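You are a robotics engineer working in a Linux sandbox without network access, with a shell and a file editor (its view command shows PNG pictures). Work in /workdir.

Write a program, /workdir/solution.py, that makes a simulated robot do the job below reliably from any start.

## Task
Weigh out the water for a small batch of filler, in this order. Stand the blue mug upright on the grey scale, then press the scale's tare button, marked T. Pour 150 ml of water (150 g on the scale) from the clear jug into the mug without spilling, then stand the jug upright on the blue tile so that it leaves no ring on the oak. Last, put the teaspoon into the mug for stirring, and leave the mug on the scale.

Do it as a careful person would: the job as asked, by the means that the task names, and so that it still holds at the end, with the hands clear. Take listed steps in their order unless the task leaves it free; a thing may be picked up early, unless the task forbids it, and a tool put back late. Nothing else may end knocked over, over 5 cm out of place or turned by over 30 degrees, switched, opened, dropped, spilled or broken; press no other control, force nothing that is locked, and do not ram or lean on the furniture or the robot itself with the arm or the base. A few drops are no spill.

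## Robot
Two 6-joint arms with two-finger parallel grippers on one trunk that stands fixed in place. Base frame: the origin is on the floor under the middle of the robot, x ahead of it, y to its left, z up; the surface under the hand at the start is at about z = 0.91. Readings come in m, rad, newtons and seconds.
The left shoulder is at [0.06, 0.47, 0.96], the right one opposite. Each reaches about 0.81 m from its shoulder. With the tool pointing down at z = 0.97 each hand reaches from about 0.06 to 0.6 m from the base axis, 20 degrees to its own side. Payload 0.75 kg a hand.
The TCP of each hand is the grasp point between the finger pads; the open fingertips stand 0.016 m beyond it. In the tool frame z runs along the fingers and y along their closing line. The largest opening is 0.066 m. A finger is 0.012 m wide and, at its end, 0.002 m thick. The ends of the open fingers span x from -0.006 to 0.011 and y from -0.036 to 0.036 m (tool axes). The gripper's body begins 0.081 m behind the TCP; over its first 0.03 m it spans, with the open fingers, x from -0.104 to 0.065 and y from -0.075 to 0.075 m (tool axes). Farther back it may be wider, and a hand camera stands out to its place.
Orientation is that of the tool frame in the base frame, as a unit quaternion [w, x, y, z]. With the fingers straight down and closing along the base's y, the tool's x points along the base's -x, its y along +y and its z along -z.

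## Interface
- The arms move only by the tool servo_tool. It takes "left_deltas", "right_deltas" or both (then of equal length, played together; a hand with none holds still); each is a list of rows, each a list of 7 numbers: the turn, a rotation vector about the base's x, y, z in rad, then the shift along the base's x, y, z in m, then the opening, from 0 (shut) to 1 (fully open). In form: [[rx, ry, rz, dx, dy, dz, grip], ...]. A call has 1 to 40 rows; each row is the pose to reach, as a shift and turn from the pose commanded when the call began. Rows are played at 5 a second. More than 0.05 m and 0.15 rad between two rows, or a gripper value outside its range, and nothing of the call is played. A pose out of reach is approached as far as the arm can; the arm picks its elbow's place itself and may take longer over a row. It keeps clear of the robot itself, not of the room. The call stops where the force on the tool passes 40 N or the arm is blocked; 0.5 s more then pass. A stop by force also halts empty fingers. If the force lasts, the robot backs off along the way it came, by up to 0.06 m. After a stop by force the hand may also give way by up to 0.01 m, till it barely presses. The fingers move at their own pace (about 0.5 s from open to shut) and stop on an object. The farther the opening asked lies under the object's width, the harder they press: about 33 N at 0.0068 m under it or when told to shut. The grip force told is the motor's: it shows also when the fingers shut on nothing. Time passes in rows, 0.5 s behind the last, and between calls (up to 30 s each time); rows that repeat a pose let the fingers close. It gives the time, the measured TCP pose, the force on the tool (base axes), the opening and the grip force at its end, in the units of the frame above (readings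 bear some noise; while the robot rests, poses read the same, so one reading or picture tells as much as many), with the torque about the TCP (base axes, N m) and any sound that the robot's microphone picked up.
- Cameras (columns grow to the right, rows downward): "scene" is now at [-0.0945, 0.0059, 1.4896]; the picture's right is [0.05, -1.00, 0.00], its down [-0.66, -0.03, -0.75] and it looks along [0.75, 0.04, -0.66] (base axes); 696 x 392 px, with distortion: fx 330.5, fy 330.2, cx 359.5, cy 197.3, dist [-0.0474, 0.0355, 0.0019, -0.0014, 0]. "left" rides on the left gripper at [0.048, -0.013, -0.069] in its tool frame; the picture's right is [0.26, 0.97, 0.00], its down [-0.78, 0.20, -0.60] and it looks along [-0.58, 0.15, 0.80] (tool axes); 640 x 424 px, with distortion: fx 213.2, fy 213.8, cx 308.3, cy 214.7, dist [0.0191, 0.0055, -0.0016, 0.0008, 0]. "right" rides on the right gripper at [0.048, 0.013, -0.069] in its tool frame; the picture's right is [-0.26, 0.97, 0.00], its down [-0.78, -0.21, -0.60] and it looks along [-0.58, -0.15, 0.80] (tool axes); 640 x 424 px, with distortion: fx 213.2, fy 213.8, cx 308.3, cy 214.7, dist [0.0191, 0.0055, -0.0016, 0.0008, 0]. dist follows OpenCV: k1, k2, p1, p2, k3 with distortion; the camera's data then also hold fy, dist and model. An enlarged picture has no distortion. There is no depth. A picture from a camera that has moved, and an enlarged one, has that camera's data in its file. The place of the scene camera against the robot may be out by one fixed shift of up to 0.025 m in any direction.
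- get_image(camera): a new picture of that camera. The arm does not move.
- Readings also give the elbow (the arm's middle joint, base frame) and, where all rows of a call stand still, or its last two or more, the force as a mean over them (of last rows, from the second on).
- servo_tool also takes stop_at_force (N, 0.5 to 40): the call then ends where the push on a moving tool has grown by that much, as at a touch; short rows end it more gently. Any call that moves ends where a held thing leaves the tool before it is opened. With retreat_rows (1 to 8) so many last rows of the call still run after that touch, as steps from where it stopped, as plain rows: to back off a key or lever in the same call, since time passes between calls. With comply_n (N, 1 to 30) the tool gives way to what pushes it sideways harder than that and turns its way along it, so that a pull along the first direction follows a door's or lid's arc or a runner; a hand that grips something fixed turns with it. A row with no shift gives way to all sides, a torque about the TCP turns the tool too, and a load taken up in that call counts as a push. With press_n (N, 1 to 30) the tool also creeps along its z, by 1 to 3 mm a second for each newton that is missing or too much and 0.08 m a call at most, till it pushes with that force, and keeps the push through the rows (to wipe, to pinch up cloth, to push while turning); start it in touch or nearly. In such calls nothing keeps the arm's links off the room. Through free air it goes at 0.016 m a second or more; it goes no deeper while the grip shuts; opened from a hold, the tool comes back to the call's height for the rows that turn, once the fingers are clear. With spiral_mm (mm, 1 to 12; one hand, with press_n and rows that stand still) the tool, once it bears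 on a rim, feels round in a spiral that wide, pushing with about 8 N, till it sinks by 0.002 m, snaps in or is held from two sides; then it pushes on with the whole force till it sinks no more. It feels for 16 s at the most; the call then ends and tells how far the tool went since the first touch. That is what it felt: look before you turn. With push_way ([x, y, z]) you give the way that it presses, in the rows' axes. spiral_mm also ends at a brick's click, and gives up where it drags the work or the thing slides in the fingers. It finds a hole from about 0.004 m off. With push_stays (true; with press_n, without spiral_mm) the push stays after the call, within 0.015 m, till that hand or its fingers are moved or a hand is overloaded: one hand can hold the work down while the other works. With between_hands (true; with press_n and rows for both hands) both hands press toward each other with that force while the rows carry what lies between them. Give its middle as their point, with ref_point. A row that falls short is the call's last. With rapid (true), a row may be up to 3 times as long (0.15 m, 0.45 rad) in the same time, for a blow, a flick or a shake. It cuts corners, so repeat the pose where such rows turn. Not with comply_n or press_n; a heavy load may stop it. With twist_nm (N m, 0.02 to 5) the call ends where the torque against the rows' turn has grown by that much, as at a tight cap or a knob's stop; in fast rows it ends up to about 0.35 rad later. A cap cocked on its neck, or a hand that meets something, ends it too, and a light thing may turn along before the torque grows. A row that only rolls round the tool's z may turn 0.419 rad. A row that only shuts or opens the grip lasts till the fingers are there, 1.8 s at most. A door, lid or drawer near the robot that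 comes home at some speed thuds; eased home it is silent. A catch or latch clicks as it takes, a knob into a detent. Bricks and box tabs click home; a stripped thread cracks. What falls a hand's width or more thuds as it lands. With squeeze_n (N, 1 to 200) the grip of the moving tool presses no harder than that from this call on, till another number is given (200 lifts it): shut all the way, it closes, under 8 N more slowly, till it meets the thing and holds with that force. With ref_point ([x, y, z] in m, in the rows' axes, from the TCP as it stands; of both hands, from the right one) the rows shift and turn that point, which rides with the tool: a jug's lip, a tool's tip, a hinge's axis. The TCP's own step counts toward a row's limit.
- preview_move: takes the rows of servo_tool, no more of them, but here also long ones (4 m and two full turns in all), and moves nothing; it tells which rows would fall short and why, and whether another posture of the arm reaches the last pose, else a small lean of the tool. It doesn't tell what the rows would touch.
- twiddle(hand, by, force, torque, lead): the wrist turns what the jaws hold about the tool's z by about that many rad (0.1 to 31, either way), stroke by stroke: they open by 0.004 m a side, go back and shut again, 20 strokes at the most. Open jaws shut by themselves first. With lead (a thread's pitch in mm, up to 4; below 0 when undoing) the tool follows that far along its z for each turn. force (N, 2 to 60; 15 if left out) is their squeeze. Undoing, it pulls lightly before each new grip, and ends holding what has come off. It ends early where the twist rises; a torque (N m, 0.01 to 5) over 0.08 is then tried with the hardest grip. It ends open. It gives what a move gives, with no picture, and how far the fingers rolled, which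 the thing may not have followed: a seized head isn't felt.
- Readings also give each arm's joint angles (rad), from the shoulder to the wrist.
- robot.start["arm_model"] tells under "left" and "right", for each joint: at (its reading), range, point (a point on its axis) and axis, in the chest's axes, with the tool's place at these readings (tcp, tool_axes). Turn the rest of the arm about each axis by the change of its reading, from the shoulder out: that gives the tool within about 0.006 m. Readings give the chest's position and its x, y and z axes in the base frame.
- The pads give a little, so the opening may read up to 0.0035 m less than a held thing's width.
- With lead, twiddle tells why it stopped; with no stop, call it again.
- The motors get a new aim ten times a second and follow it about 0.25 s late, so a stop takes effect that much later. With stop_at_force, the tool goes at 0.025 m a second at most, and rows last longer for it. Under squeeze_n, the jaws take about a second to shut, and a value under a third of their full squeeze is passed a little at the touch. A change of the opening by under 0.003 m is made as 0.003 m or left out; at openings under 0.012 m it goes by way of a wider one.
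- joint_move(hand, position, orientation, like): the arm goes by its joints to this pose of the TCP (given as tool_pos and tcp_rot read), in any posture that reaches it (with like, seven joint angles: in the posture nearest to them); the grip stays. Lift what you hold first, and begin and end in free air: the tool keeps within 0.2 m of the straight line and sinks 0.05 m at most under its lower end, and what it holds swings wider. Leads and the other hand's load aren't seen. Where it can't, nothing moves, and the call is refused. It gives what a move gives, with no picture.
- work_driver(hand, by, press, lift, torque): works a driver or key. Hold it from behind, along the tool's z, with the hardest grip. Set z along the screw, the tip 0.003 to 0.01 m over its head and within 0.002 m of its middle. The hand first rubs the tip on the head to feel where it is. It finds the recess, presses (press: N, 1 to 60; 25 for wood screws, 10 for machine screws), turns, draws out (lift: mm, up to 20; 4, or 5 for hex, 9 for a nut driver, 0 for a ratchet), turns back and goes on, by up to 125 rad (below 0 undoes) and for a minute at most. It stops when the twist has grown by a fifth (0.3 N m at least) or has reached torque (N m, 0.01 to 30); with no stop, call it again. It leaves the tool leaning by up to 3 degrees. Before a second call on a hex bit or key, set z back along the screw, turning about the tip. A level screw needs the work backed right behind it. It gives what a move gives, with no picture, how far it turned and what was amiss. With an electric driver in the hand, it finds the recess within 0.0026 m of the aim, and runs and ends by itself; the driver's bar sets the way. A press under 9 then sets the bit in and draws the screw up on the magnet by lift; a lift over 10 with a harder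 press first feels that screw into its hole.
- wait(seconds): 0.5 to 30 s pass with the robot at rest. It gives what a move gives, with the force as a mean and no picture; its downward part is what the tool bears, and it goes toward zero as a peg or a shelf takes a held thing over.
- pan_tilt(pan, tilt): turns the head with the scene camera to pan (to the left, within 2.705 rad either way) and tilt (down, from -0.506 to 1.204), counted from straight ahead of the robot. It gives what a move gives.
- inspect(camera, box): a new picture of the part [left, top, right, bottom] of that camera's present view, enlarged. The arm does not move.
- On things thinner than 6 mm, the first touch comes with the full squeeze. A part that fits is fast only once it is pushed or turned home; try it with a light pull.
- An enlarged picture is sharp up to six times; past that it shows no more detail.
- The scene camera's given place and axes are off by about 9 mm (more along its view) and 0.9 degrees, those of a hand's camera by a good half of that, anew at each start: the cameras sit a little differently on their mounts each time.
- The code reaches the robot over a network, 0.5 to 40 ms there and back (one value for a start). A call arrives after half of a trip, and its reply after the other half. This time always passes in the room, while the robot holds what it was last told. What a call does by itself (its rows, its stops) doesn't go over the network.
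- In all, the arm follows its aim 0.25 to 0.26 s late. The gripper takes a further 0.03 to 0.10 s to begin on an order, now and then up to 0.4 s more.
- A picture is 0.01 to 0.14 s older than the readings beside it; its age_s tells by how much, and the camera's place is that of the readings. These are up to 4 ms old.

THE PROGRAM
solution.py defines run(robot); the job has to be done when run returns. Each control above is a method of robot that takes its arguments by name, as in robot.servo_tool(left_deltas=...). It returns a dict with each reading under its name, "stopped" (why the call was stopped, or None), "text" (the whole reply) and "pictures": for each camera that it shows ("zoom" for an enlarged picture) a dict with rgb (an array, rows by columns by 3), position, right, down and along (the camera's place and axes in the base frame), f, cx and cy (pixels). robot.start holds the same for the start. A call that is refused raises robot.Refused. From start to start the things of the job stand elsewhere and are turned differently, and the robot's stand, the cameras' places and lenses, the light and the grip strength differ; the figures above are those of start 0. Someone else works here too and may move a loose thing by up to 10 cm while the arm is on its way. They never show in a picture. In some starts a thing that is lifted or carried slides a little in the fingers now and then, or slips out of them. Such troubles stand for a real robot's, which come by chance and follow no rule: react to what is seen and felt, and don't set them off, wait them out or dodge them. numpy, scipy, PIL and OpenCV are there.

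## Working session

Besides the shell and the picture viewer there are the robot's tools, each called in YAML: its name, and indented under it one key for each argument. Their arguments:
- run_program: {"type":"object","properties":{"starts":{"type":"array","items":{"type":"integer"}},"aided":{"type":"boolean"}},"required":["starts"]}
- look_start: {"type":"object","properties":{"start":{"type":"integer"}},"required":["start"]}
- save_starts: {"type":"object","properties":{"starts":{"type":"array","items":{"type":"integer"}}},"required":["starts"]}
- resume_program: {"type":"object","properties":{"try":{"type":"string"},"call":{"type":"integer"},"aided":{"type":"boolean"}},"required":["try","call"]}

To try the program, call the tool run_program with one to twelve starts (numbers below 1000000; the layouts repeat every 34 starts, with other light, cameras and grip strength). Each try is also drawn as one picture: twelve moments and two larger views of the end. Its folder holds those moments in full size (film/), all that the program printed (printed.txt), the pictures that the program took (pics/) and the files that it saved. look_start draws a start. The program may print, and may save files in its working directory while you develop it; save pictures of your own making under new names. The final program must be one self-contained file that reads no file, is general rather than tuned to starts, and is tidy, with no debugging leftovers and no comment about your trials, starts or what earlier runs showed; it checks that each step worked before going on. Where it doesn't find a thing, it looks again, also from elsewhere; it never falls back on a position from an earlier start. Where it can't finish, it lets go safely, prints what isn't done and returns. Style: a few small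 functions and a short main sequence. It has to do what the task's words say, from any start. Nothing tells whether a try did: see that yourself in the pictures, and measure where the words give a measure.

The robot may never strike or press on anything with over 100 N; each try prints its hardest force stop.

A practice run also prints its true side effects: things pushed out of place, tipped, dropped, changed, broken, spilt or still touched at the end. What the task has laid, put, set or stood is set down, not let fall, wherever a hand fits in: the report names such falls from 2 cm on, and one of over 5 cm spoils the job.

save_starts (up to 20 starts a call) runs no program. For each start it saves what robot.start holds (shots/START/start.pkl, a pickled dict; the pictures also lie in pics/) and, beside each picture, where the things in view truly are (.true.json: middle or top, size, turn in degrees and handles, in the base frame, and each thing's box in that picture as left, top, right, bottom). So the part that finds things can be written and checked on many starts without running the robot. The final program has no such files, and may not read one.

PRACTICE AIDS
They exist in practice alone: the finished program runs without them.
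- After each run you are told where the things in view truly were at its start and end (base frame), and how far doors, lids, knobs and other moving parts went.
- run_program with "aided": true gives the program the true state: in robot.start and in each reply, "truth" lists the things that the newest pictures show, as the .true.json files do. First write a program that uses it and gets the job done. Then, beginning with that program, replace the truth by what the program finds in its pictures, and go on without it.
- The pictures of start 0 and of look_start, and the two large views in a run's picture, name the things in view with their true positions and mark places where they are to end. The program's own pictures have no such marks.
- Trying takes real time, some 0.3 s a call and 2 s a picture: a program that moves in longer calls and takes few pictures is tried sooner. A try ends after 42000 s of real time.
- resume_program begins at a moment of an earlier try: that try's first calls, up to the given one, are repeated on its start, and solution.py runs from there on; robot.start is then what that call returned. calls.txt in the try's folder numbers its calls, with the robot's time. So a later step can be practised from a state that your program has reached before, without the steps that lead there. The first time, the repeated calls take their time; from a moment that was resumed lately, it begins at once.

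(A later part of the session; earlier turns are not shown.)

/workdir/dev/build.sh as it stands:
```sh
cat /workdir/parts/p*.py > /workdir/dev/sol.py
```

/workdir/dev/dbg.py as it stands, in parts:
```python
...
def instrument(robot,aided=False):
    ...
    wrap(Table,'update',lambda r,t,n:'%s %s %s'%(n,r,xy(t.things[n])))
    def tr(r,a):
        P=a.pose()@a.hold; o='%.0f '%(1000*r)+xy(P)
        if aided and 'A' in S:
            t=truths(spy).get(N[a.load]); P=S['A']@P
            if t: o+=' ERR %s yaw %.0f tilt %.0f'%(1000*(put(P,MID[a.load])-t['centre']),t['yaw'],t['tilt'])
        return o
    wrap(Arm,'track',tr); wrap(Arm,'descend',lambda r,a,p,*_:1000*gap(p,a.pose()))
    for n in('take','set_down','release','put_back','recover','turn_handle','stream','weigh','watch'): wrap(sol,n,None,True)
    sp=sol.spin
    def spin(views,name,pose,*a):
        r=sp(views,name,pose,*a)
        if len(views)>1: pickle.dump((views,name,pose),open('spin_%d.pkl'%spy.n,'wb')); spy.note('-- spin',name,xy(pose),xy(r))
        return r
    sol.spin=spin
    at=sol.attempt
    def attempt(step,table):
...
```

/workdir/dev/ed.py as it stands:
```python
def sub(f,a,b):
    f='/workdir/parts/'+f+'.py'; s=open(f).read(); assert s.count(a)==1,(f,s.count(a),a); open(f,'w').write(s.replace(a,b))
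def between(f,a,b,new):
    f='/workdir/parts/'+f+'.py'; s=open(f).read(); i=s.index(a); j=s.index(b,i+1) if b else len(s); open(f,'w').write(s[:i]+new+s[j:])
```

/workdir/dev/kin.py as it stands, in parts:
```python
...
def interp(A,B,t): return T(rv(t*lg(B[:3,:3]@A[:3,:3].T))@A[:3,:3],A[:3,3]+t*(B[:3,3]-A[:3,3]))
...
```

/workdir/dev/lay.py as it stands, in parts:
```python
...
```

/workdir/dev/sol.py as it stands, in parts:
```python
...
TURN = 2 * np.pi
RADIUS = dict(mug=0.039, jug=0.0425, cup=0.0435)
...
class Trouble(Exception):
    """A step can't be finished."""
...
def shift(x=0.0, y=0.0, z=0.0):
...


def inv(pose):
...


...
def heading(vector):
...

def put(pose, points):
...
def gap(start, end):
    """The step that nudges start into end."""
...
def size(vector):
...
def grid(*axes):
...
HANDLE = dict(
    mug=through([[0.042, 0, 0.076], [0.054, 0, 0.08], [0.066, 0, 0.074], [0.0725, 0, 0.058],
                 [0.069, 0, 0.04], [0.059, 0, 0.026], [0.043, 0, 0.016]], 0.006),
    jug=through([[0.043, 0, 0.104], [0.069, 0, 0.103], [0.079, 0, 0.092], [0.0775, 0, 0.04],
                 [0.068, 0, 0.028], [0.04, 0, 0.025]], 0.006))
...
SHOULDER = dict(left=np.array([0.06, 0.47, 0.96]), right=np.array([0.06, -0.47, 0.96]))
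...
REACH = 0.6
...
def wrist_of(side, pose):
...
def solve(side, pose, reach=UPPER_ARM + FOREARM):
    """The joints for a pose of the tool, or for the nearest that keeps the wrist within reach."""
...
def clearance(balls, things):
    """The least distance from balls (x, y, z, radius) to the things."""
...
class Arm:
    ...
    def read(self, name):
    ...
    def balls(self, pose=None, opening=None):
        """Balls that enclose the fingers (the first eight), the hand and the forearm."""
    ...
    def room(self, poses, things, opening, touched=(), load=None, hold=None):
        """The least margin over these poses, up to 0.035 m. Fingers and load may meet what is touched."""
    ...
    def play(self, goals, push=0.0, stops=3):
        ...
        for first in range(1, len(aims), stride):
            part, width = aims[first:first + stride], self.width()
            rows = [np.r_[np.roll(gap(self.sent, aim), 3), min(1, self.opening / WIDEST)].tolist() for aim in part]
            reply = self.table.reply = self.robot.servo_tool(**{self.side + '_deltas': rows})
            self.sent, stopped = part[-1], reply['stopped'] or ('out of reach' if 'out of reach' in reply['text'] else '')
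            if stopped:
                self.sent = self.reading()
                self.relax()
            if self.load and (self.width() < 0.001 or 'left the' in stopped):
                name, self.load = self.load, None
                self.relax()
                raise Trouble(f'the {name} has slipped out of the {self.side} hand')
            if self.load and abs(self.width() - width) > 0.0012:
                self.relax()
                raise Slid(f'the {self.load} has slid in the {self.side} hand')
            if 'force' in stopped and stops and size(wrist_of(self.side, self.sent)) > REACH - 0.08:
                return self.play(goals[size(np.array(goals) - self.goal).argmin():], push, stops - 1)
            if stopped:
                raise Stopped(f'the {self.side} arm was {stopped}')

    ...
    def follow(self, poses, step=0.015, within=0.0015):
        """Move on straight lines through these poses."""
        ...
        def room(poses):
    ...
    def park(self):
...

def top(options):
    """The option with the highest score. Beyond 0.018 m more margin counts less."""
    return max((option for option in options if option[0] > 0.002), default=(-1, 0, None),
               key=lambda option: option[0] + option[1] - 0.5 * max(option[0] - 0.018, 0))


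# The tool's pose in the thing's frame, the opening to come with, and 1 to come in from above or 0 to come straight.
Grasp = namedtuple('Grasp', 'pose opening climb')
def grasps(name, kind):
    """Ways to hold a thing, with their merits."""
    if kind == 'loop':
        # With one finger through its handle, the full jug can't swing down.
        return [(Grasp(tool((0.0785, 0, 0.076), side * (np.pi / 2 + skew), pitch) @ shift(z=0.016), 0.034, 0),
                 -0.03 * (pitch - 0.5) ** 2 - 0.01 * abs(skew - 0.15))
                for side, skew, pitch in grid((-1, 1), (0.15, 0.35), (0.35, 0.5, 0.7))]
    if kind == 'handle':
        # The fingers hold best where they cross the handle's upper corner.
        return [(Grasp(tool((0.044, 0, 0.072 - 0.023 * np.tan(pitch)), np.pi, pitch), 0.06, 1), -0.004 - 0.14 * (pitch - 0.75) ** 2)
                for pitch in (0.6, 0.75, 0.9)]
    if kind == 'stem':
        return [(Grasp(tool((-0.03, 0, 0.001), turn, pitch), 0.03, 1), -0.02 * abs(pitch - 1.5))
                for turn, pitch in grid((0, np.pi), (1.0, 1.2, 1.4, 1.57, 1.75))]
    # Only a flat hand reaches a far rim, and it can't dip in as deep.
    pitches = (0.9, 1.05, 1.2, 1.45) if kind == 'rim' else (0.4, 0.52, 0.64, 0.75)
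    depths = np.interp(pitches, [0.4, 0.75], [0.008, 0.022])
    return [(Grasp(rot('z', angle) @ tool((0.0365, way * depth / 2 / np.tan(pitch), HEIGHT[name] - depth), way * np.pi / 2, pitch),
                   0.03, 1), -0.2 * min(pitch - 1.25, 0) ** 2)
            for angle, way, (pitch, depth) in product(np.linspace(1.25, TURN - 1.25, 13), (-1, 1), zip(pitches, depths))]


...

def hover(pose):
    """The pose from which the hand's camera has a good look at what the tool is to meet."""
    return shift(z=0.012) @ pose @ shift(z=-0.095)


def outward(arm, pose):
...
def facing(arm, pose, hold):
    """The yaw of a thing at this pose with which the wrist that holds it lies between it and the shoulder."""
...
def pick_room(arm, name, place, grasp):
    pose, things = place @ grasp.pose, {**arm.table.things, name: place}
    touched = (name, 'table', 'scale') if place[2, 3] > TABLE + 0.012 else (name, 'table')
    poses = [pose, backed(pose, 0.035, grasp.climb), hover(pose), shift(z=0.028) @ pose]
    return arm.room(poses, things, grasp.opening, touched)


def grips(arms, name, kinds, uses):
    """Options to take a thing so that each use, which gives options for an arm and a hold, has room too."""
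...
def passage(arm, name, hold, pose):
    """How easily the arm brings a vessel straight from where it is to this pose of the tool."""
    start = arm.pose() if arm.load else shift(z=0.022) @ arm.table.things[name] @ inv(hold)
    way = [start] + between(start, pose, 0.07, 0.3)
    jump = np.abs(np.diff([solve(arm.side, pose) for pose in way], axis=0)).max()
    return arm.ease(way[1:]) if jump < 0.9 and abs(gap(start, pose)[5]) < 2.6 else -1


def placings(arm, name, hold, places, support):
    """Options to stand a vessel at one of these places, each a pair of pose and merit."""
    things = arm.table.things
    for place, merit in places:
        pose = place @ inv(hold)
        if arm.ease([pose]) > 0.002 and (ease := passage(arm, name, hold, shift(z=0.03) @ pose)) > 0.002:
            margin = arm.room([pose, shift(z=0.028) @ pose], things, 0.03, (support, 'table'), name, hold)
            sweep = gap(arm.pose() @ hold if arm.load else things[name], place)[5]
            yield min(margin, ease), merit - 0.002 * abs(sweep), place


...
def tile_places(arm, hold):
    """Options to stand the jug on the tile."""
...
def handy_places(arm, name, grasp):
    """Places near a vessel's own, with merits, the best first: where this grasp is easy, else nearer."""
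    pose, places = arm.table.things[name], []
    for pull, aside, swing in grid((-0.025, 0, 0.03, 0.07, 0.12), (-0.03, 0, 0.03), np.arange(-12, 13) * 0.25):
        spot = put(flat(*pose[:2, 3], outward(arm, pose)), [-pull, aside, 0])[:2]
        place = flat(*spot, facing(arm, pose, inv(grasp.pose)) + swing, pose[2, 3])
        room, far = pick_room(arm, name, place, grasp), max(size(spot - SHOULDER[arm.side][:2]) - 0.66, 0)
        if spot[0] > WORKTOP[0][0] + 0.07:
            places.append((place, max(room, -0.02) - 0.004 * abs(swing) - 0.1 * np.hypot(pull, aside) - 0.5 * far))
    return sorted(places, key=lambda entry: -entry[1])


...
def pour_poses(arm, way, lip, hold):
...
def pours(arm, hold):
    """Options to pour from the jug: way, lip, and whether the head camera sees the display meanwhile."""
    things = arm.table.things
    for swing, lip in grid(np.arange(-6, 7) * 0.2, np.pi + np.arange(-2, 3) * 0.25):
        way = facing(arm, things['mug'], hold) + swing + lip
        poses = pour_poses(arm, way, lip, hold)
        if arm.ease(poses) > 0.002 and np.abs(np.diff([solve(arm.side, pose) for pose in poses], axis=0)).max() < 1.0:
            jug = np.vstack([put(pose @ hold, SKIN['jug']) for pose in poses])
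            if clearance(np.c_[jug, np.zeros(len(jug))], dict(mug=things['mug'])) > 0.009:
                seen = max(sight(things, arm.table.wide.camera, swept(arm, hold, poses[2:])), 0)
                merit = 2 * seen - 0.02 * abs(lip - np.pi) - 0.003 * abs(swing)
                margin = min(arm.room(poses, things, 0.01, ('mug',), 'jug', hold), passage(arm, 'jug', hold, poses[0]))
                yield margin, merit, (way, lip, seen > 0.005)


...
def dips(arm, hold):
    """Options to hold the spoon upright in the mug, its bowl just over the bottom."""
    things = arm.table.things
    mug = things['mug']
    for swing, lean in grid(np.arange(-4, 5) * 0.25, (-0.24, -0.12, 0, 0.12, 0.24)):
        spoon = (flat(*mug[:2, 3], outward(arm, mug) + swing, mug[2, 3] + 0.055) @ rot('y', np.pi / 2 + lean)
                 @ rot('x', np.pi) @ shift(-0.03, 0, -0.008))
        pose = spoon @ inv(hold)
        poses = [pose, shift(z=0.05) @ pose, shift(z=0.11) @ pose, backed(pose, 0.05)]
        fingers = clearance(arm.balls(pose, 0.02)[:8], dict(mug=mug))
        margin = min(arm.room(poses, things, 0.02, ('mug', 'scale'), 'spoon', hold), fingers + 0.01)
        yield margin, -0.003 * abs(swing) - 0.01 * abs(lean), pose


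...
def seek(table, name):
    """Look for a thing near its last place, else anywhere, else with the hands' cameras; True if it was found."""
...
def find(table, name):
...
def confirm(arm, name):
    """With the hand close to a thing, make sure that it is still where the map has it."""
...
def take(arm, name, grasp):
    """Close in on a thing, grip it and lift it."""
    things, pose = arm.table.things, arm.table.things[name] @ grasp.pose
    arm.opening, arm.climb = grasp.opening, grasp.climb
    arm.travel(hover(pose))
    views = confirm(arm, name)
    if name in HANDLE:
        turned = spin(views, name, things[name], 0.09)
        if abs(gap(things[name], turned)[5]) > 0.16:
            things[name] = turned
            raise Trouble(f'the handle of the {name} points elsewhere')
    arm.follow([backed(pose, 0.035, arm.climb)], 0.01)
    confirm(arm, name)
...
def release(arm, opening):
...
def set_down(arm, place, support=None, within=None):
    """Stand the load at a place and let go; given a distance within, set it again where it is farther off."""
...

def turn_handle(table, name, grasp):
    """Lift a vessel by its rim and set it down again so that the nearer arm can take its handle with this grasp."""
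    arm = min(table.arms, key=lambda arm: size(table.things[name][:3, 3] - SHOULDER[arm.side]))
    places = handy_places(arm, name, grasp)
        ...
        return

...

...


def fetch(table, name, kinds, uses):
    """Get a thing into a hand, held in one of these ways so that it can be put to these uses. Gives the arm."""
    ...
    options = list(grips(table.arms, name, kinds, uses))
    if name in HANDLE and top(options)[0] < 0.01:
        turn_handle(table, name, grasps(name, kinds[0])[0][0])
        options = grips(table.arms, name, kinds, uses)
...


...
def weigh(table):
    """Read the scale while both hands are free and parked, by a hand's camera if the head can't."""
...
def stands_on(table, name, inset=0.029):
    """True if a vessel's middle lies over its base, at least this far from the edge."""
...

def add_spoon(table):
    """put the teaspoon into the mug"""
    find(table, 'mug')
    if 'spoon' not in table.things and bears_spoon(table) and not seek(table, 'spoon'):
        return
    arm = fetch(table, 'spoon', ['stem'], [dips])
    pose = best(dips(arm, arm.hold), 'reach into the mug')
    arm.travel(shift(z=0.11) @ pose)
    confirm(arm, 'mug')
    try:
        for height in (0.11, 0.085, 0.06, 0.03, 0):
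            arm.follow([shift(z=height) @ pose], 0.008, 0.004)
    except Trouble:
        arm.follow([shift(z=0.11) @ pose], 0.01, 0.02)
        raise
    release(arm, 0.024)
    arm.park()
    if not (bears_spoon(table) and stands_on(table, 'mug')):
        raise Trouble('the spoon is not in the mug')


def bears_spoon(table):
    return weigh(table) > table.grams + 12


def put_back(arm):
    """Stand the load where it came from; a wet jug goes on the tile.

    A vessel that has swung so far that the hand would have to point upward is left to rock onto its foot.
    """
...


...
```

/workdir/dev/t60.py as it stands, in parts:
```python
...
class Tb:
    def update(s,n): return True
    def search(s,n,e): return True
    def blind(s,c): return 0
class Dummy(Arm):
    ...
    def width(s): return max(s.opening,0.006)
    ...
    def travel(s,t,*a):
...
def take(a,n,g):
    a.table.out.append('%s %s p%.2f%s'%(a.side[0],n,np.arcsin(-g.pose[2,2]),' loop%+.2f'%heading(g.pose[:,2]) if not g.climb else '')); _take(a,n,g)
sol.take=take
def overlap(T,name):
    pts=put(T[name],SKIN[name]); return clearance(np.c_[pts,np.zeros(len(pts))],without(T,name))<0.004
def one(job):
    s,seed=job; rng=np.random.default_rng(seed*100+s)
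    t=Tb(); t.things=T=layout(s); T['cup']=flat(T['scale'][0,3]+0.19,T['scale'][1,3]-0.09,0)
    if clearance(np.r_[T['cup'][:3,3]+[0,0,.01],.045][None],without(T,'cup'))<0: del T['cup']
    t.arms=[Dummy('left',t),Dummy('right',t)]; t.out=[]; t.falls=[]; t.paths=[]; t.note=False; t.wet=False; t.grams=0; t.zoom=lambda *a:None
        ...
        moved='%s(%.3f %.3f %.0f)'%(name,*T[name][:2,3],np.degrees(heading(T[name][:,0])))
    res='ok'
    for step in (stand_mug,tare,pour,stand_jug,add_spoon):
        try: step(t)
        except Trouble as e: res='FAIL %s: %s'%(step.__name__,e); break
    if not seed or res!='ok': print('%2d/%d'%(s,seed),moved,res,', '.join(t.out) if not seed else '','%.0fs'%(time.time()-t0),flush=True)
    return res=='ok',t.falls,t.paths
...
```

```bash
cd /workdir; sed -n '390,420p;467,500p' runs/048_start46/log.txt | cut -c1-170; echo; grep -n "H\[" runs/048_start87/log.txt | tail -22 | cut -c1-170; echo;  grep -n "H\[" runs/048_start10/log.txt | tail -22 | cut -c1-170
```

```text
226 servo_tool t238.2 r n1 p[425.3 -91.  928.4] F[-4.3 -3.2 -0.7] w6.8
227 servo_tool t239.3 r n3 p[426.1 -91.3 944.4] F[ 1.1  0.7 -9.5] w6.8 H[-27  -1  16] t1 f926
228 servo_tool t240.9 r n1 p[427.6 -90.  951.2] F[-2.2 -1.6 -1.2] w0.0 H[-19   2  38] t13 f907 STOP stopped in row 1 (right hand): the held thing left the tool; the comma
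   >> recover
229 servo_tool t242.0 l n3 p[ 284.8  528.1 1201.8] F[ 0.5 -0.8 -2.4] w33.6
   >> release
230 servo_tool t243.2 r n1 p[429.1 -91.  952. ] F[-0.1  0.3 -6.7] w30.0
231 servo_tool t245.4 r n8 p[ 433.6  -95.7 1042.8] F[-20.3 -16.9 -11.1] w30.0
232 servo_tool t254.0 r n40 p[ 314.5 -500.9 1211.2] F[10.6  0.4 11.3] w30.0
233 servo_tool t254.9 r n2 p[ 304.6 -505.9 1210.9] F[10.1 -1.3 11.9] w30.0
234 inspect scene
   -- match scale 0.72
   -- locate scale (586 -42 910 y162 t0) 0.73
   -- update scale True (585 -42 910 y162 t0)
235 inspect scene
   -- match tile None
   -- update tile True (763 248 910 y-0 t0)
236 inspect scene
   -- match cup 0.85
   -- locate cup (782 -7 910 y179 t0) 0.83
   -- update cup True (782 -7 910 y179 t0)
237 inspect scene
   -- match mug 0.59
   -- locate mug (577 -46 928 y-139 t0) 0.59
   -- update mug True (577 -46 928 y-139 t0)
238 inspect scene
   -- match jug 0.62
   -- locate jug (769 249 918 y109 t0) 0.59
   -- update jug True (769 249 918 y109 t0)
239 inspect scene
   -- match mug 0.6
267 servo_tool t282.5 r n1 p[430.4 -96.1 929.4] F[-1.8 -1.2 -0.3] w6.8
268 servo_tool t283.6 r n3 p[432.2 -95.9 944.4] F[-2.9 -1.8 -7.5] w6.8 H[-29  -1  18] t13 f921
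269 servo_tool t284.4 r n1 p[432.3 -96.9 944.8] F[19.4 16.8 -1. ] w6.8 H[-29  -1  18] t13 f921
270 servo_tool t285.1 r n1 p[430.1 -96.6 947.5] F[20.8 17.3  2.6] w6.8 H[-29  -1  18] t13 f924
271 get_image scene
   -- track 0 (416 -85 930 y118 t1) ERR [-0.2 -3.9  2.2] yaw 117 tilt 13
272 servo_tool t292.4 r n33 p[ 571.3  -34.1 1160.9] F[0.2 2.1 4.8] w6.8 H[-30  -1  17] t91 f1057
273 servo_tool t293.2 r n1 p[ 569.5  -33.8 1150. ] F[ 1.8 -0.1  5.1] w6.8 H[-30  -1  18] t91 f1047
274 servo_tool t293.9 r n1 p[ 570.6  -34.6 1148.4] F[-12.2 -16.8  -3.1] w6.8 H[-31  -1  18] t91 f1045
275 servo_tool t294.8 r n1 p[ 570.1  -33.7 1149.1] F[-12.5 -15.1  -4.1] w6.8 H[-30  -1  17] t91 f1046
276 servo_tool t295.5 r n1 p[ 570.2  -32.7 1147.1] F[0.5 1.6 5.9] w6.8 H[-30  -1  18] t91 f1044
277 servo_tool t296.2 r n1 p[ 571.2  -33.5 1147.2] F[ 8.7 11.5  2.2] w6.8 H[-30  -1  17] t91 f1044
278 inspect scene
279 get_image right
   -- register  n76 [-11.1   2.5  -2.7 -12.  -11.7   5.5]
   -- match mug 0.57
   -- match mug None
280 servo_tool t297.8 r n1 p[ 567.3  -30.1 1136. ] F[13.5 15.3 -0.3] w6.8 H[-30  -1  17] t90 f1033
281 servo_tool t298.6 r n1 p[ 565.6  -32.1 1140.9] F[16.  16.2  0. ] w6.8 H[-30  -1  18] t90 f1038
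282 servo_tool t299.3 r n1 p[ 564.5  -33.7 1147.8] F[ 2.2  0.5 -8.3] w6.8 H[-30  -2  18] t91 f1044
283 servo_tool t300.1 r n1 p[ 564.4  -33.6 1149.7] F[ 2.7  0.2 -8.6] w6.8 H[-30  -2  17] t91 f1046
284 servo_tool t301.4 r n4 p[ 561.8  -33.6 1129.6] F[3.8 5.  2.8] w6.8 H[-31  -2  18] t91 f1026
285 servo_tool t302.1 r n1 p[ 563.7  -35.3 1128.7] F[-13.  -13.4  -1. ] w6.8 H[-30  -1  18] t91 f1025
286 servo_tool t303.5 r n4 p[ 563.5  -35.3 1104.3] F[0.1 1.9 4.5] w6.8 H[-31   0  17] t91 f1000
287 servo_tool t304.3 r n1 p[ 566.7  -34.1 1102.5] F[-8.7 -9.   1.8] w6.8 H[-30  -1  18] t92 f999
288 servo_tool t305.7 r n4 p[ 566.7  -33.2 1071.5] F[0.8 0.6 5.5] w6.8 H[-30   0  18] t92 f968
289 servo_tool t307.0 r n4 p[ 564.5  -32.5 1042.8] F[2.  1.  5.6] w6.8 H[-30   0  18] t92 f939
290 servo_tool t307.8 r n1 p[ 567.8  -33.7 1041.6] F[-12.9 -12.1   2. ] w6.8 H[-30   0  18] t92 f938
   >> release
291 servo_tool t308.5 r n1 p[ 567.6  -32.5 1042.2] F[3.2 4.4 1.3] w23.8
292 servo_tool t310.6 r n8 p[ 526.1  -52.  1088.3] F[14. 13. -3.] w23.8
293 servo_tool t319.2 r n40 p[ 300.1 -511.3 1189.7] F[ 4.2  0.5 -6. ] w23.8
   >> weigh
294 inspect scene

404:201 servo_tool t217.2 l n3 p[ 655.4   99.5 1046.6] F[-15.9  13.1  -0.7] w8.6 H[ 25 -66   5] t4 f964
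405:202 servo_tool t217.9 l n1 p[ 655.8   98.2 1019.6] F[ 2.4 -2.   2.1] w8.6 H[ 26 -65   6] t1 f939
420:208 servo_tool t220.8 l n3 p[ 656.5   95.7 1015. ] F[-16.   14.3  -0.1] w8.6 H[ 25 -66   5] t3 f932
421:209 servo_tool t221.6 l n1 p[ 658.3   97.1 1015.3] F[-8.6  5.4  0.1] w8.6 H[ 25 -66   5] t3 f932
422:210 servo_tool t222.3 l n1 p[ 659.6   99.4 1014.8] F[-13.    9.7  -0.8] w8.6 H[ 26 -66   6] t3 f932
423:211 servo_tool t223.3 l n1 p[ 656.5   95.3 1013.2] F[-10.3   9.2  -2.5] w8.6 H[ 25 -65   5] t3 f930
424:212 servo_tool t224.0 l n1 p[ 658.5   96.5 1014.7] F[-9.7  6.8  1.5] w8.6 H[ 25 -65   5] t3 f932
425:213 servo_tool t224.7 l n1 p[ 658.9   97.8 1005.2] F[ 3.4 -2.   2.5] w8.6 H[ 26 -66   5] t3 f922
426:214 servo_tool t225.5 l n1 p[ 659.    97.7 1001. ] F[ 2.7 -2.3  3.1] w8.6 H[ 25 -65   6] t3 f918
427:215 servo_tool t226.2 l n1 p[ 659.1   97.7 1000.7] F[ 2.4 -1.6  4.9] w8.6 H[ 25 -65   5] t3 f918
483:244 servo_tool t257.0 r n3 p[ 336.3 -376.9  946.5] F[  0.4   0.2 -11.3] w6.7 H[-24   1  15] t1 f928
486:246 servo_tool t258.8 r n36 p[ 358.5 -346.9  993.9] F[4.5 1.3 3.1] w0.0 H[15 24 75] t13 f907 STOP stopped in row 4 (right hand): the held thing left the tool; the com
554:278 servo_tool t286.1 r n3 p[ 345.4 -382.3  945. ] F[  0.4   0.8 -11.6] w6.5 H[-27   0  16] t13 f924
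555:279 servo_tool t286.9 r n1 p[ 344.7 -381.1  948.2] F[  2.4  -0.8 -11.1] w6.5 H[-27   1  15] t14 f927
558:281 servo_tool t294.6 r n35 p[ 513.7 -103.  1154. ] F[1.4 2.5 6.2] w6.5 H[-30   8  20] t83 f1048
559:282 servo_tool t295.3 r n1 p[ 515.8 -106.2 1155.1] F[9.  6.6 2.6] w6.5 H[-31   8  19] t84 f1049
566:285 servo_tool t297.0 r n1 p[ 515.7 -106.4 1154.8] F[9.1 6.6 1.5] w6.5 H[-30   8  20] t84 f1049
567:286 servo_tool t298.3 r n4 p[ 515.1 -104.7 1129.4] F[0.3 2.1 5.7] w6.5 H[-29   9  19] t84 f1025
568:287 servo_tool t299.6 r n4 p[ 514.4 -102.8 1103. ] F[0.8 2.1 6.5] w6.5 H[-28   9  20] t84 f999
569:288 servo_tool t300.7 r n1 p[ 515.  -105.1 1101.4] F[6.4 8.8 0.3] w6.5 H[-28   8  19] t84 f998
570:289 servo_tool t302.0 r n4 p[ 513.4 -105.  1070.7] F[2.8 1.3 5.2] w6.5 H[-27   9  20] t84 f968
571:290 servo_tool t303.4 r n4 p[ 512.3 -103.7 1041.1] F[2.7 1.7 5.9] w6.5 H[-25   9  20] t85 f940

303:167 servo_tool t183.7 l n1 p[592.5 413.8 999.1] F[ 3.7 -1.7  4.7] w8.8 H[ 14 -46  15] t2 f921
304:168 servo_tool t184.4 l n1 p[592.2 413.2 995.2] F[ 2.  -2.4  5.6] w8.8 H[ 14 -46  15] t2 f918
305:169 servo_tool t185.1 l n1 p[592.9 414.  994. ] F[3.9 0.2 5.9] w8.8 H[ 13 -46  15] t1 f917
308:171 servo_tool t186.4 l n3 p[ 594.9  413.8 1000. ] F[  0.1   1.1 -13.4] w8.8 H[ 14 -47  15] t1 f924
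309:172 servo_tool t187.1 l n1 p[ 594.2  415.8 1011.6] F[16.9  2.7 -8.1] w8.8 H[ 14 -47  15] t1 f935
310:173 servo_tool t187.8 l n1 p[ 591.1  413.9 1012. ] F[18.8  3.3 -6.4] w8.8 H[ 14 -46  14] t1 f934
311:174 servo_tool t188.8 l n1 p[ 588.3  411.2 1010.5] F[18.7  1.4 -5.4] w8.8 H[ 15 -47  15] t2 f931
312:175 servo_tool t189.5 l n1 p[ 588.3  412.5 1010. ] F[ 6.8  3.1 -1.3] w8.8 H[ 15 -47  15] t1 f931
313:176 servo_tool t190.2 l n1 p[ 588.5  411.7 1011.2] F[ 2.7 -0.4  3.9] w8.8 H[ 15 -46  15] t2 f932
314:177 servo_tool t190.9 l n1 p[ 588.4  411.7 1006.9] F[ 2.7 -0.7  3.9] w8.8 H[ 14 -46  15] t2 f928
315:178 servo_tool t191.7 l n1 p[ 587.3  411.4 1003.1] F[2.  0.2 4.4] w8.8 H[ 15 -46  15] t2 f924
316:179 servo_tool t192.4 l n1 p[587.5 411.4 999.3] F[3.  0.1 4.7] w8.8 H[ 14 -46  15] t2 f920
317:180 servo_tool t193.1 l n1 p[587.6 411.7 996.3] F[2.1 0.1 6.2] w8.8 H[ 14 -46  15] t2 f917
318:181 servo_tool t193.8 l n1 p[588.1 411.6 995.1] F[3.6 0.2 6.5] w8.8 H[ 14 -46  15] t2 f918
430:232 servo_tool t258.8 l n3 p[406.4  51.4 942.3] F[-2.9  2.9 -8.9] w7.0 H[37  2  3] t18 f921
431:233 servo_tool t259.5 l n1 p[407.8  52.6 945.6] F[ 3.9 -3.3 -7. ] w7.0 H[37  2  2] t18 f924
432:234 servo_tool t260.4 l n1 p[405.6  50.4 949.4] F[ 0.1  1.  -9.6] w7.0 H[37  2  2] t19 f928
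435:236 servo_tool t265.7 l n23 p[ 568.1  -29.5 1164.6] F[ 1. -4.  5.] w1.4 H[39  7 12] t101 f1054
441:238 servo_tool t270.0 l n19 p[411.5  54.4 996.1] F[ 3.5  0.7 28.1] w2.4 H[ 7  0 11] t101 f914
442:239 servo_tool t271.4 l n2 p[410.6  51.6 981.7] F[-2.4  5.2 -1.8] w1.4 H[-1  1 -7] t103 f920 STOP stopped in row 2 (left hand): the force on the tool passed its limit
443:240 servo_tool t272.3 l n2 p[408.5  53.1 974.3] F[-12.8  23.4  27.1] w1.4 H[-1  1 -8] t103 f914
444:241 servo_tool t273.2 l n1 p[409.9  52.9 974.7] F[-4.   5.8  1.4] w0.3 H[ -2   1 -10] t101 f918 STOP stopped in row 1 (left hand): the force on the tool passed its li
```

```bash
cd /workdir; cat > /tmp/e1.py <<'EOF'
import sys; sys.path.insert(0,'dev')
from ed import *
sub('p5',"if self.load and (self.width() < 0.001 or","if self.load and (self.width() < 0.0005 or")
sub('p5',"if self.load and abs(self.width() - width) > 0.0012:","if self.load in RADIUS and abs(self.width() - width) > 0.0012:")
sub('p6',"for turn, pitch in grid((0, np.pi), (1.0, 1.2, 1.4, 1.57, 1.75))]","for turn, pitch in grid((0, np.pi), (1.4, 0.85, 1.0, 1.2, 1.57, 1.75))]")
sub('p6','''def hover(pose):
    """The pose from which the hand's camera has a good look at what the tool is to meet."""
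    return shift(z=0.012) @ pose @ shift(z=-0.095)
''','''def hover(arm, pose):
    """The pose, well within reach, from which the hand's camera has a good look at what the tool is to meet."""
    pose = shift(z=0.012) @ pose @ shift(z=-0.095)
    wrist = wrist_of(arm.side, pose)
    return shift(*wrist * min((REACH - 0.035) / size(wrist) - 1, 0)) @ pose
''')
sub('p6',"grasp.climb), hover(pose),","grasp.climb), hover(arm, pose),")
sub('p7',"arm.travel(hover(pose))","arm.travel(hover(arm, pose))")
sub('p6','''"""Places near a vessel's own,''','''"""Places on the table near a thing's own,''')
sub('p6',"inv(grasp.pose)) + swing, pose[2, 3])","inv(grasp.pose)) + swing)")
sub('p6','"""Options to stand a vessel at one of','"""Options to set a thing down at one of')
sub('p6','"""How easily the arm brings a vessel straight','"""How easily the arm brings a thing straight')
between('p7','def turn_handle(','def fetch(','''def bring_round(table, name, grasp):
    """Set a thing down again so that it is handier for this grasp; a vessel is lifted by its rim."""
    for arm in sorted(table.arms, key=lambda arm: size(table.things[name][:3, 3] - SHOULDER[arm.side])):
        places = handy_places(arm, name, grasp)
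        change = gap(table.things[name], places[0][0])
        if size(change[:3]) < 0.02 and size(change[3:]) < 0.3:
            return

        def turnings(arm, hold):
            return islice((entry for entry in placings(arm, name, hold, places, 'table') if entry[0] > 0.002), 6)

        plan = top(grips([arm], name, ['rim', 'far rim'] if name in RADIUS else ['stem'], [turnings]))[2]
        if plan:
            take(arm, name, plan[1])
            set_down(arm, best(turnings(arm, arm.hold), f'turn the {name}'))
            arm.park()
            return find(table, name)


''')
sub('p7','''    if name in HANDLE and top(options)[0] < 0.01:
        turn_handle(table''','''    if top(options)[0] < 0.01 and not (name == 'jug' and table.wet):
        bring_round(table''')
between('p7','def add_spoon(','def put_back(','''def add_spoon(table):
    """put the teaspoon into the mug"""
    find(table, 'mug')
    if 'spoon' not in table.things and bears_spoon(table) and not seek(table, 'spoon'):
        return
    arm = fetch(table, 'spoon', ['stem'], [dips])
    pose = best(dips(arm, arm.hold), 'reach into the mug')
    arm.travel(shift(z=0.11) @ pose)
    confirm(arm, 'mug')
    try:
        for height in (0.11, 0.085, 0.06, 0.03):
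            arm.follow([shift(z=height) @ pose], 0.008, 0.004)
    except Trouble:
        arm.follow([shift(z=0.11) @ pose], 0.01, 0.02)
        raise
    with suppress(Stopped):
        for height in (0.014, 0):
            arm.follow([shift(z=height) @ pose], 0.008, 0.004)
    release(arm, 0.024)
    arm.park()
    if not (bears_spoon(table) and stands_on(table, 'mug')) or table.search('spoon', table):
        raise Trouble('the spoon is not in the mug')


def bears_spoon(table):
    return weigh(table) > table.grams + 12


''')
sub('p6','''        fingers = clearance(arm.balls(pose, 0.02)[:8], dict(mug=mug))
        margin = min(arm.room(poses, things, 0.02, ('mug', 'scale'), 'spoon', hold), fingers + 0.01)
''','''        fingers, hand = (clearance(part, dict(mug=mug)) for part in np.split(arm.balls(pose, 0.02), [8]))
        margin = min(arm.room(poses, things, 0.02, ('mug', 'scale'), 'spoon', hold), fingers + 0.01, hand - 0.005)
''')
EOF
python /tmp/e1.py; sed -i "s/'turn_handle'/'bring_round'/" dev/dbg.py; sed -i 's/def search(s,n,e): return True/def search(s,n,e): return n in s.things/' dev/t60.py
python - <<'EOF'
s=open('/workdir/dev/t60.py').read()
s=s.replace("sol.take=take\n","""sol.take=take
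_best=sol.best
def best(o,what):
    o=list(o); m=top(o)[0]; M.append('%s:%.0f'%(what.split()[0][:2]+what.split()[-1][:2],1000*m)) if m<0.012 else 0
    return _best(o,what)
sol.best=best; M=[]
""").replace("    res='ok'\n","    res='ok'; M.clear()\n").replace("if not seed else '',","if not seed else '',M,").replace("if not seed or res!='ok':","if not seed or res!='ok' or len(sys.argv)>3 and M:")
open('/workdir/dev/t60.py','w').write(s)
EOF
sh dev/build.sh; time OMP_NUM_THREADS=1 python dev/t60.py "[0]" | sed -E 's/n[0-9]+ [0-9]+\/[0-9]+,? ?//g'
```

```text
 0/0  ok r mug p0.75, l jug p0.50 loop+1.72, r spoon p1.40 ['prbu:12'] 5s
 1/0  ok r mug p0.75, r mug p0.60, l jug p1.20, l jug p0.35 loop-1.72, r spoon p1.40 ['taju:4', 'popo:4'] 6s
 2/0  ok r mug p1.20, r mug p0.60, l jug p0.70 loop-1.72, l spoon p1.40 [] 9s
 3/0  ok r mug p0.90, l jug p1.20, l jug p0.35 loop-1.72, r spoon p1.40 [] 10s
 4/0  ok r mug p1.05, r mug p0.75, l jug p0.35 loop-1.72, l spoon p1.40 [] 5s
 5/0  ok r mug p0.75, l jug p1.20, l jug p0.35 loop-1.72, r spoon p1.40 [] 7s
 7/0  ok r mug p0.90, l jug p0.35 loop+1.72, r spoon p1.40 [] 5s
 6/0  ok r mug p1.45, r mug p0.75, l jug p0.70 loop+1.72, l spoon p1.40 [] 9s
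 9/0  ok r mug p1.05, r mug p0.60, l jug p0.70 loop-1.72, l spoon p1.57 [] 6s
 8/0  ok r mug p1.20, r mug p0.60, l jug p0.50 loop-1.92, r spoon p1.20 ['tasp:12', 'remu:12'] 8s
10/0  ok r mug p0.75, l jug p0.70 loop-1.72, l spoon p1.40 [] 3s
11/0  ok r mug p0.75, l jug p0.50 loop-1.72, r spoon p1.40 [] 4s
12/0  ok r mug p0.75, l jug p0.50 loop-1.92, r spoon p1.57 [] 4s
14/0  ok r mug p0.75, l jug p0.35 loop+1.92, l spoon p1.00 [] 4s
13/0  ok r mug p1.05, l jug p1.20, l jug p0.35 loop-1.92, r spoon p1.40 ['taju:6', 'popo:6'] 6s
16/0  ok r mug p0.90, l jug p0.50 loop+1.72, r spoon p1.40 [] 4s
15/0  ok r mug p1.20, l jug p1.45, l jug p0.50 loop-1.72, r spoon p1.40 [] 9s
18/0  ok r mug p0.60, l jug p0.50 loop-1.92, l spoon p1.40 [] 3s
17/0  ok r mug p1.05, r mug p0.75, l jug p0.35 loop+1.72, r spoon p1.40 ['popo:10'] 7s
19/0  ok r mug p1.20, l jug p1.20, l jug p0.35 loop-1.92, r spoon p1.40 [] 7s
20 of 20 falls mean 32 >50: 0.04 >70: 0.02 n 74
real	1m4.684s
user	1m59.639s
sys	0m0.596s
```

```bash
cd /workdir; cat > dev/t74.py <<'EOF'
import sys; sys.path.insert(0,'/workdir/dev')
from t60 import *
import t60
wp=sol.watched_pours
def spy(arm):
    o=list(wp(arm)); m,w,(way,lip,busy)=top(o); T=arm.table.things
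    print('D %.3f margin %.0f lip %.2f swing %.2f'%(size((T['mug'][:3,3]-SHOULDER['left'])[:2]),1000*m,lip-np.pi,(way-lip-facing(arm,T['mug'],arm.hold)+np.pi)%TURN-np.pi),'on scale',np.round(put(inv(T['scale']),T['mug'][:3,3]),3))
    print('   r',[round(size(wrist_of('left',p)),3) for p in pour_poses(arm,way,lip,arm.hold)], 'tip',[round(solve('left',p)[4],2) for p in pour_poses(arm,way,lip,arm.hold)])
    for m,w,(way,lip,busy) in sorted(o,key=lambda e:-e[0])[:2]: print('   alt %.0f merit %.0f lip %.2f'%(1000*m,1000*w,lip-np.pi))
    return o
sol.watched_pours=spy
for s in eval(sys.argv[1]): one((s,0))
EOF
python dev/t74.py "[1,13,17,19,4,8]" | cut -c1-150
```

```text
D 0.776 margin 4 lip -0.50 swing 0.00 on scale [-0.042 -0.028  0.018]
   r [np.float64(0.589), np.float64(0.588), np.float64(0.588), np.float64(0.587), np.float64(0.582), np.float64(0.579)] tip [np.float64(0.41), np.floa
   alt 4 merit 56 lip -0.50
   alt 3 merit 55 lip -0.50
 1/0  ok r mug p0.75, n16 22/22, r mug p0.60, n19 36/41, l jug p1.20, n9 22/22, l jug p0.35 loop-1.72, n22 26/53, n12 32/41, r spoon p1.40 ['taju:4', 
D 0.729 margin 6 lip -0.25 swing -0.20 on scale [0.    0.021 0.018]
   r [np.float64(0.527), np.float64(0.538), np.float64(0.553), np.float64(0.564), np.float64(0.569), np.float64(0.575)] tip [np.float64(0.19), np.floa
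   alt 6 merit 74 lip -0.25
   alt -1000 merit 69 lip -0.50
13/0  ok r mug p1.05, n19 36/41, l jug p1.20, n22 22/22, l jug p0.35 loop-1.92, n12 33/53, n12 34/41, r spoon p1.40 ['taju:6', 'popo:6'] 6s
D 0.746 margin 10 lip 0.50 swing 0.00 on scale [-0.042 -0.028  0.018]
   r [np.float64(0.561), np.float64(0.56), np.float64(0.56), np.float64(0.558), np.float64(0.554), np.float64(0.551)] tip [np.float64(0.29), np.float6
   alt 28 merit -2 lip 0.50
   alt 10 merit 52 lip 0.50
17/0  ok r mug p1.05, n19 22/22, r mug p0.75, n20 33/41, l jug p0.35 loop+1.72, n25 30/53, n30 97/135, r spoon p1.40 ['popo:10'] 7s
D 0.749 margin 13 lip -0.50 swing -0.20 on scale [-0.042 -0.028  0.018]
   r [np.float64(0.569), np.float64(0.567), np.float64(0.565), np.float64(0.563), np.float64(0.558), np.float64(0.553)] tip [np.float64(0.29), np.floa
   alt 13 merit 64 lip -0.50
   alt 2 merit 69 lip -0.25
19/0  ok r mug p1.20, n22 34/41, l jug p1.20, n14 22/22, l jug p0.35 loop-1.92, n20 27/53, n6 46/50, r spoon p1.40 [] 7s
D 0.732 margin 34 lip -0.50 swing 0.20 on scale [-0.042 -0.014  0.018]
   r [np.float64(0.526), np.float64(0.534), np.float64(0.544), np.float64(0.549), np.float64(0.548), np.float64(0.548)] tip [np.float64(0.46), np.floa
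   alt 34 merit 69 lip -0.50
   alt 21 merit 69 lip -0.50
 4/0  ok r mug p1.05, n16 22/22, r mug p0.75, n18 35/41, l jug p0.35 loop-1.72, n22 29/53, n19 31/41, l spoon p1.40 [] 6s
D 0.731 margin 22 lip -0.50 swing -0.20 on scale [-0.007  0.     0.018]
   r [np.float64(0.568), np.float64(0.567), np.float64(0.566), np.float64(0.563), np.float64(0.557), np.float64(0.552)] tip [np.float64(0.47), np.floa
   alt 22 merit 69 lip -0.50
   alt 2 merit 74 lip -0.25
 8/0  ok r mug p1.20, n26 22/22, r mug p0.60, n19 32/41, l jug p0.50 loop-1.92, n16 31/53, n14 32/41, r spoon p1.20 ['tasp:12', 'remu:12'] 9s
```

```bash
cd /workdir; cat > /tmp/e1.py <<'EOF'
import sys; sys.path.insert(0,'dev')
from ed import *
sub('p6',"np.pi + np.arange(-2, 3) * 0.25","np.pi + np.arange(-3, 4) * 0.23")
EOF
python /tmp/e1.py; sh dev/build.sh; sed -i "s/round(size(wrist_of('left',p)),3)/int(1000*size(wrist_of('left',p)))/; s/round(solve('left',p)\[4\],2)/int(100*solve('left',p)[4])/" dev/t74.py; python dev/t74.py "[1,13,17,19,4,8,0,12,15]" | grep -v alt | sed -E 's/n[0-9]+ [0-9]+\/[0-9]+,? ?//g' | cut -c1-150
```

```text
D 0.776 margin 13 lip -0.69 swing 0.20 on scale [-0.042 -0.028  0.018]
   r [558, 564, 572, 576, 575, 574] tip [47, 58, 68, 74, 76, 79]
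 1/0  ok r mug p0.75, r mug p0.60, l jug p0.35 loop-1.92, r spoon p1.40 [] 5s
D 0.729 margin 2 lip -0.69 swing 0.20 on scale [0.    0.021 0.018]
   r [559, 571, 585, 593, 593, 592] tip [81, 96, 111, 118, 120, 121]
13/0  ok r mug p1.05, l jug p1.20, l jug p0.70 loop-1.92, r spoon p1.40 ['taju:2', 'popo:2'] 7s
D 0.746 margin 17 lip 0.69 swing -0.20 on scale [-0.042 -0.028  0.018]
   r [557, 556, 555, 553, 549, 546] tip [49, 58, 68, 75, 82, 89]
17/0  ok r mug p1.05, r mug p0.75, l jug p0.35 loop+1.72, r spoon p1.40 [] 7s
D 0.749 margin 19 lip -0.69 swing 0.00 on scale [-0.042 -0.028  0.018]
   r [570, 568, 567, 565, 559, 554] tip [49, 51, 56, 62, 67, 74]
19/0  ok r mug p1.20, l jug p0.50 loop-1.92, r spoon p1.40 [] 5s
D 0.732 margin 34 lip -0.46 swing 0.20 on scale [-0.042 -0.014  0.018]
   r [522, 532, 544, 551, 551, 553] tip [45, 60, 72, 80, 84, 88]
 4/0  ok r mug p1.05, r mug p0.75, l jug p0.35 loop-1.72, l spoon p1.40 [] 6s
D 0.731 margin 23 lip -0.46 swing -0.20 on scale [-0.007  0.     0.018]
   r [564, 565, 566, 566, 561, 557] tip [45, 45, 49, 54, 57, 62]
 8/0  ok r mug p1.20, r mug p0.60, l jug p0.50 loop-1.92, r spoon p1.20 ['tasp:12', 'remu:12'] 8s
D 0.697 margin 34 lip 0.46 swing -0.20 on scale [-0.     0.014  0.018]
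   r [489, 499, 511, 518, 518, 519] tip [42, 58, 73, 82, 88, 93]
 0/0  ok r mug p0.75, l jug p0.35 loop+1.72, r spoon p1.40 ['prbu:12'] 5s
D 0.729 margin 17 lip -0.46 swing -0.20 on scale [0.    0.014 0.018]
   r [562, 563, 565, 564, 559, 556] tip [45, 44, 48, 53, 56, 62]
12/0  ok r mug p0.75, l jug p1.45, l jug p0.50 loop-1.92, r spoon p1.57 [] 7s
D 0.663 margin 34 lip 0.00 swing -0.40 on scale [0.    0.014 0.018]
   r [527, 534, 544, 550, 550, 552] tip [47, 45, 53, 61, 66, 73]
15/0  ok r mug p1.20, l jug p1.45, l jug p0.50 loop-1.72, r spoon p1.40 [] 9s
```

```bash
cd /workdir; cat > dev/t75.py <<'EOF'
import sys; sys.path.insert(0,'/workdir/dev')
from t60 import *
gr=sol.grips
def spy(arms,name,kinds,uses):
    if kinds==['loop']:
        a=arms[0]; P=a.table.things['jug']; print('jug',P[:2,3].round(3),'rel %.0f'%np.degrees((heading(P[:,0])-outward(a,P)+np.pi)%TURN-np.pi))
        for g,m in grasps('jug','loop'):
            pr=pick_room(a,'jug',P,g)
            if pr>0:
                h=inv(g.pose); o=sorted(pours(a,h),key=lambda e:-e[0]-e[1])
                print(' p%.2f az%.2f pick %.0f j%s tile %.0f'%(np.arcsin(-g.pose[2,2]),heading(g.pose[:,2]),1000*pr,solve('left',P@g.pose).round(2)[3:],1000*top(tile_places(a,h))[0]))
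                for mg,w,(way,lip,seen) in [e for e in o if e[0]>0.002][:2]+sorted(o,key=lambda e:-e[0])[:1]: print('     margin %.0f merit %.0f lip %.2f'%(1000*mg,1000*w,lip-np.pi),solve('left',pour_poses(a,way,lip,h)[0]).round(2)[3:])
    return gr(arms,name,kinds,uses)
sol.grips=spy
one((int(sys.argv[1]),0))
EOF
python dev/t75.py 13 | cut -c1-120
```

```text
jug [0.493 0.178] rel 3
jug [0.493 0.178] rel 77
 p0.35 az-1.72 pick 35 j[-1.74  0.71  2.1 ] tile 35
     margin -1000 merit 25 lip -0.23 [ 1.03  0.19 -1.09]
 p0.50 az-1.72 pick 33 j[-1.4   0.64  1.77] tile 35
     margin -1000 merit 20 lip -0.46 [ 0.85  0.57 -1.01]
 p0.70 az-1.72 pick 27 j[-0.92  0.66  1.3 ] tile 35
 p0.35 az-1.92 pick 35 j[-1.54  0.92  2.01] tile 35
     margin -1000 merit 20 lip -0.46 [ 1.43  0.41 -1.57]
 p0.50 az-1.92 pick 35 j[-1.29  0.87  1.78] tile 34
     margin -1000 merit 21 lip -0.46 [ 0.39  0.36 -0.44]
 p0.70 az-1.92 pick 35 j[-0.94  0.87  1.45] tile 35
     margin 2 merit 16 lip -0.69 [ 0.51  0.81 -0.69]
     margin 2 merit 16 lip -0.69 [ 0.51  0.81 -0.69]
13/0  ok r mug p1.05, n19 36/41, l jug p1.20, n22 22/22, l jug p0.70 loop-1.92, n16 33/53, n12 33/41, r spoon p1.40 ['ta
```

```bash
cd /workdir; cat > /tmp/e1.py <<'EOF'
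import sys; sys.path.insert(0,'dev')
from ed import *
sub('p6',"max(room, -0.02) - 0.004 * abs(swing)","max(room, -0.02) - 0.012 * abs(swing)")
between('p6','def top(','# The tool\'s pose in the thing','''def top(options):
    """The option with the highest score, in which the first millimetres of margin count most."""
    return max((option for option in options if option[0] > 0.002), default=(-1, 0, None),
               key=lambda option: option[1] + np.interp(option[0], [0, 0.008, 0.018, 0.035], [-0.03, 0.008, 0.018, 0.027]))


''')
EOF
python /tmp/e1.py; sh dev/build.sh; python dev/t75.py 13 | cut -c1-120;  time OMP_NUM_THREADS=1 python dev/t60.py "[0]" | sed -E 's/n[0-9]+ [0-9]+\/[0-9]+,? ?//g'
```

```text
jug [0.493 0.178] rel 3
jug [0.493 0.178] rel 91
 p0.35 az-1.72 pick 35 j[-2.17  0.49  2.38] tile 35
     margin -1000 merit 25 lip -0.23 [ 1.03  0.19 -1.09]
 p0.50 az-1.72 pick 31 j[-1.66  0.36  1.87] tile 35
     margin -1000 merit 20 lip -0.46 [ 0.85  0.57 -1.01]
 p0.70 az-1.72 pick 27 j[-0.8   0.41  1.01] tile 35
 p0.35 az-1.92 pick 35 j[-1.81  0.68  2.17] tile 35
     margin -1000 merit 20 lip -0.46 [ 1.43  0.41 -1.57]
 p0.50 az-1.92 pick 35 j[-1.47  0.59  1.82] tile 34
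     margin -1000 merit 21 lip -0.46 [ 0.39  0.36 -0.44]
 p0.70 az-1.92 pick 35 j[-0.94  0.61  1.3 ] tile 35
     margin 2 merit 16 lip -0.69 [ 0.51  0.81 -0.69]
     margin 2 merit 16 lip -0.69 [ 0.51  0.81 -0.69]
13/0  ok r mug p1.05, n19 36/41, l jug p1.20, n26 22/22, l jug p0.70 loop-1.92, n12 31/53, n12 33/41, r spoon p1.40 ['ta
 1/0  ok r mug p0.75, r mug p0.60, l jug p0.35 loop-1.92, r spoon p1.40 [] 5s
 0/0  ok r mug p0.75, l jug p0.35 loop+1.72, r spoon p1.40 ['prbu:12'] 5s
 2/0  ok r mug p1.20, r mug p0.60, l jug p0.70 loop-1.72, l spoon p1.40 [] 12s
 3/0  ok r mug p0.90, l jug p1.20, l jug p0.35 loop-1.72, r spoon p1.40 [] 13s
 4/0  ok r mug p1.20, r mug p0.75, l jug p0.35 loop-1.72, l spoon p1.40 [] 7s
 5/0  ok r mug p0.75, l jug p1.20, l jug p0.50 loop-1.72, r spoon p1.40 [] 8s
 7/0  ok r mug p0.90, l jug p0.50 loop+1.72, r spoon p1.40 [] 6s
 6/0  ok r mug p1.45, r mug p0.75, l jug p0.70 loop+1.72, l spoon p1.40 [] 11s
 8/0  ok r mug p1.20, r mug p0.60, l jug p0.50 loop-1.92, r spoon p1.20 ['tasp:12', 'remu:12'] 10s
 9/0  ok r mug p1.05, r mug p0.60, l jug p0.70 loop-1.72, l spoon p1.57 [] 8s
10/0  ok r mug p0.75, l jug p0.70 loop-1.72, l spoon p1.40 [] 4s
11/0  ok r mug p0.75, l jug p0.50 loop-1.72, r spoon p1.40 [] 4s
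12/0  ok r mug p0.75, l jug p0.50 loop-1.92, r spoon p1.57 [] 4s
14/0  ok r mug p0.75, l jug p0.35 loop+1.92, l spoon p1.00 [] 4s
13/0  ok r mug p1.05, l jug p1.20, l jug p0.70 loop-1.92, r spoon p1.40 ['taju:2', 'popo:2'] 6s
16/0  ok r mug p0.90, l jug p0.50 loop+1.72, r spoon p1.40 [] 5s
15/0  ok r mug p1.20, l jug p1.45, l jug p0.50 loop-1.72, r spoon p1.40 [] 9s
17/0  ok r mug p1.05, r mug p0.75, l jug p0.35 loop+1.72, r spoon p1.40 [] 7s
18/0  ok r mug p0.60, l jug p0.50 loop-1.92, l spoon p1.40 [] 3s
19/0  ok r mug p1.20, l jug p0.50 loop-1.92, r spoon p1.40 [] 5s
20 of 20 falls mean 31 >50: 0.03 >70: 0.01 n 76
real	1m11.220s
user	2m6.719s
sys	0m0.775s
```

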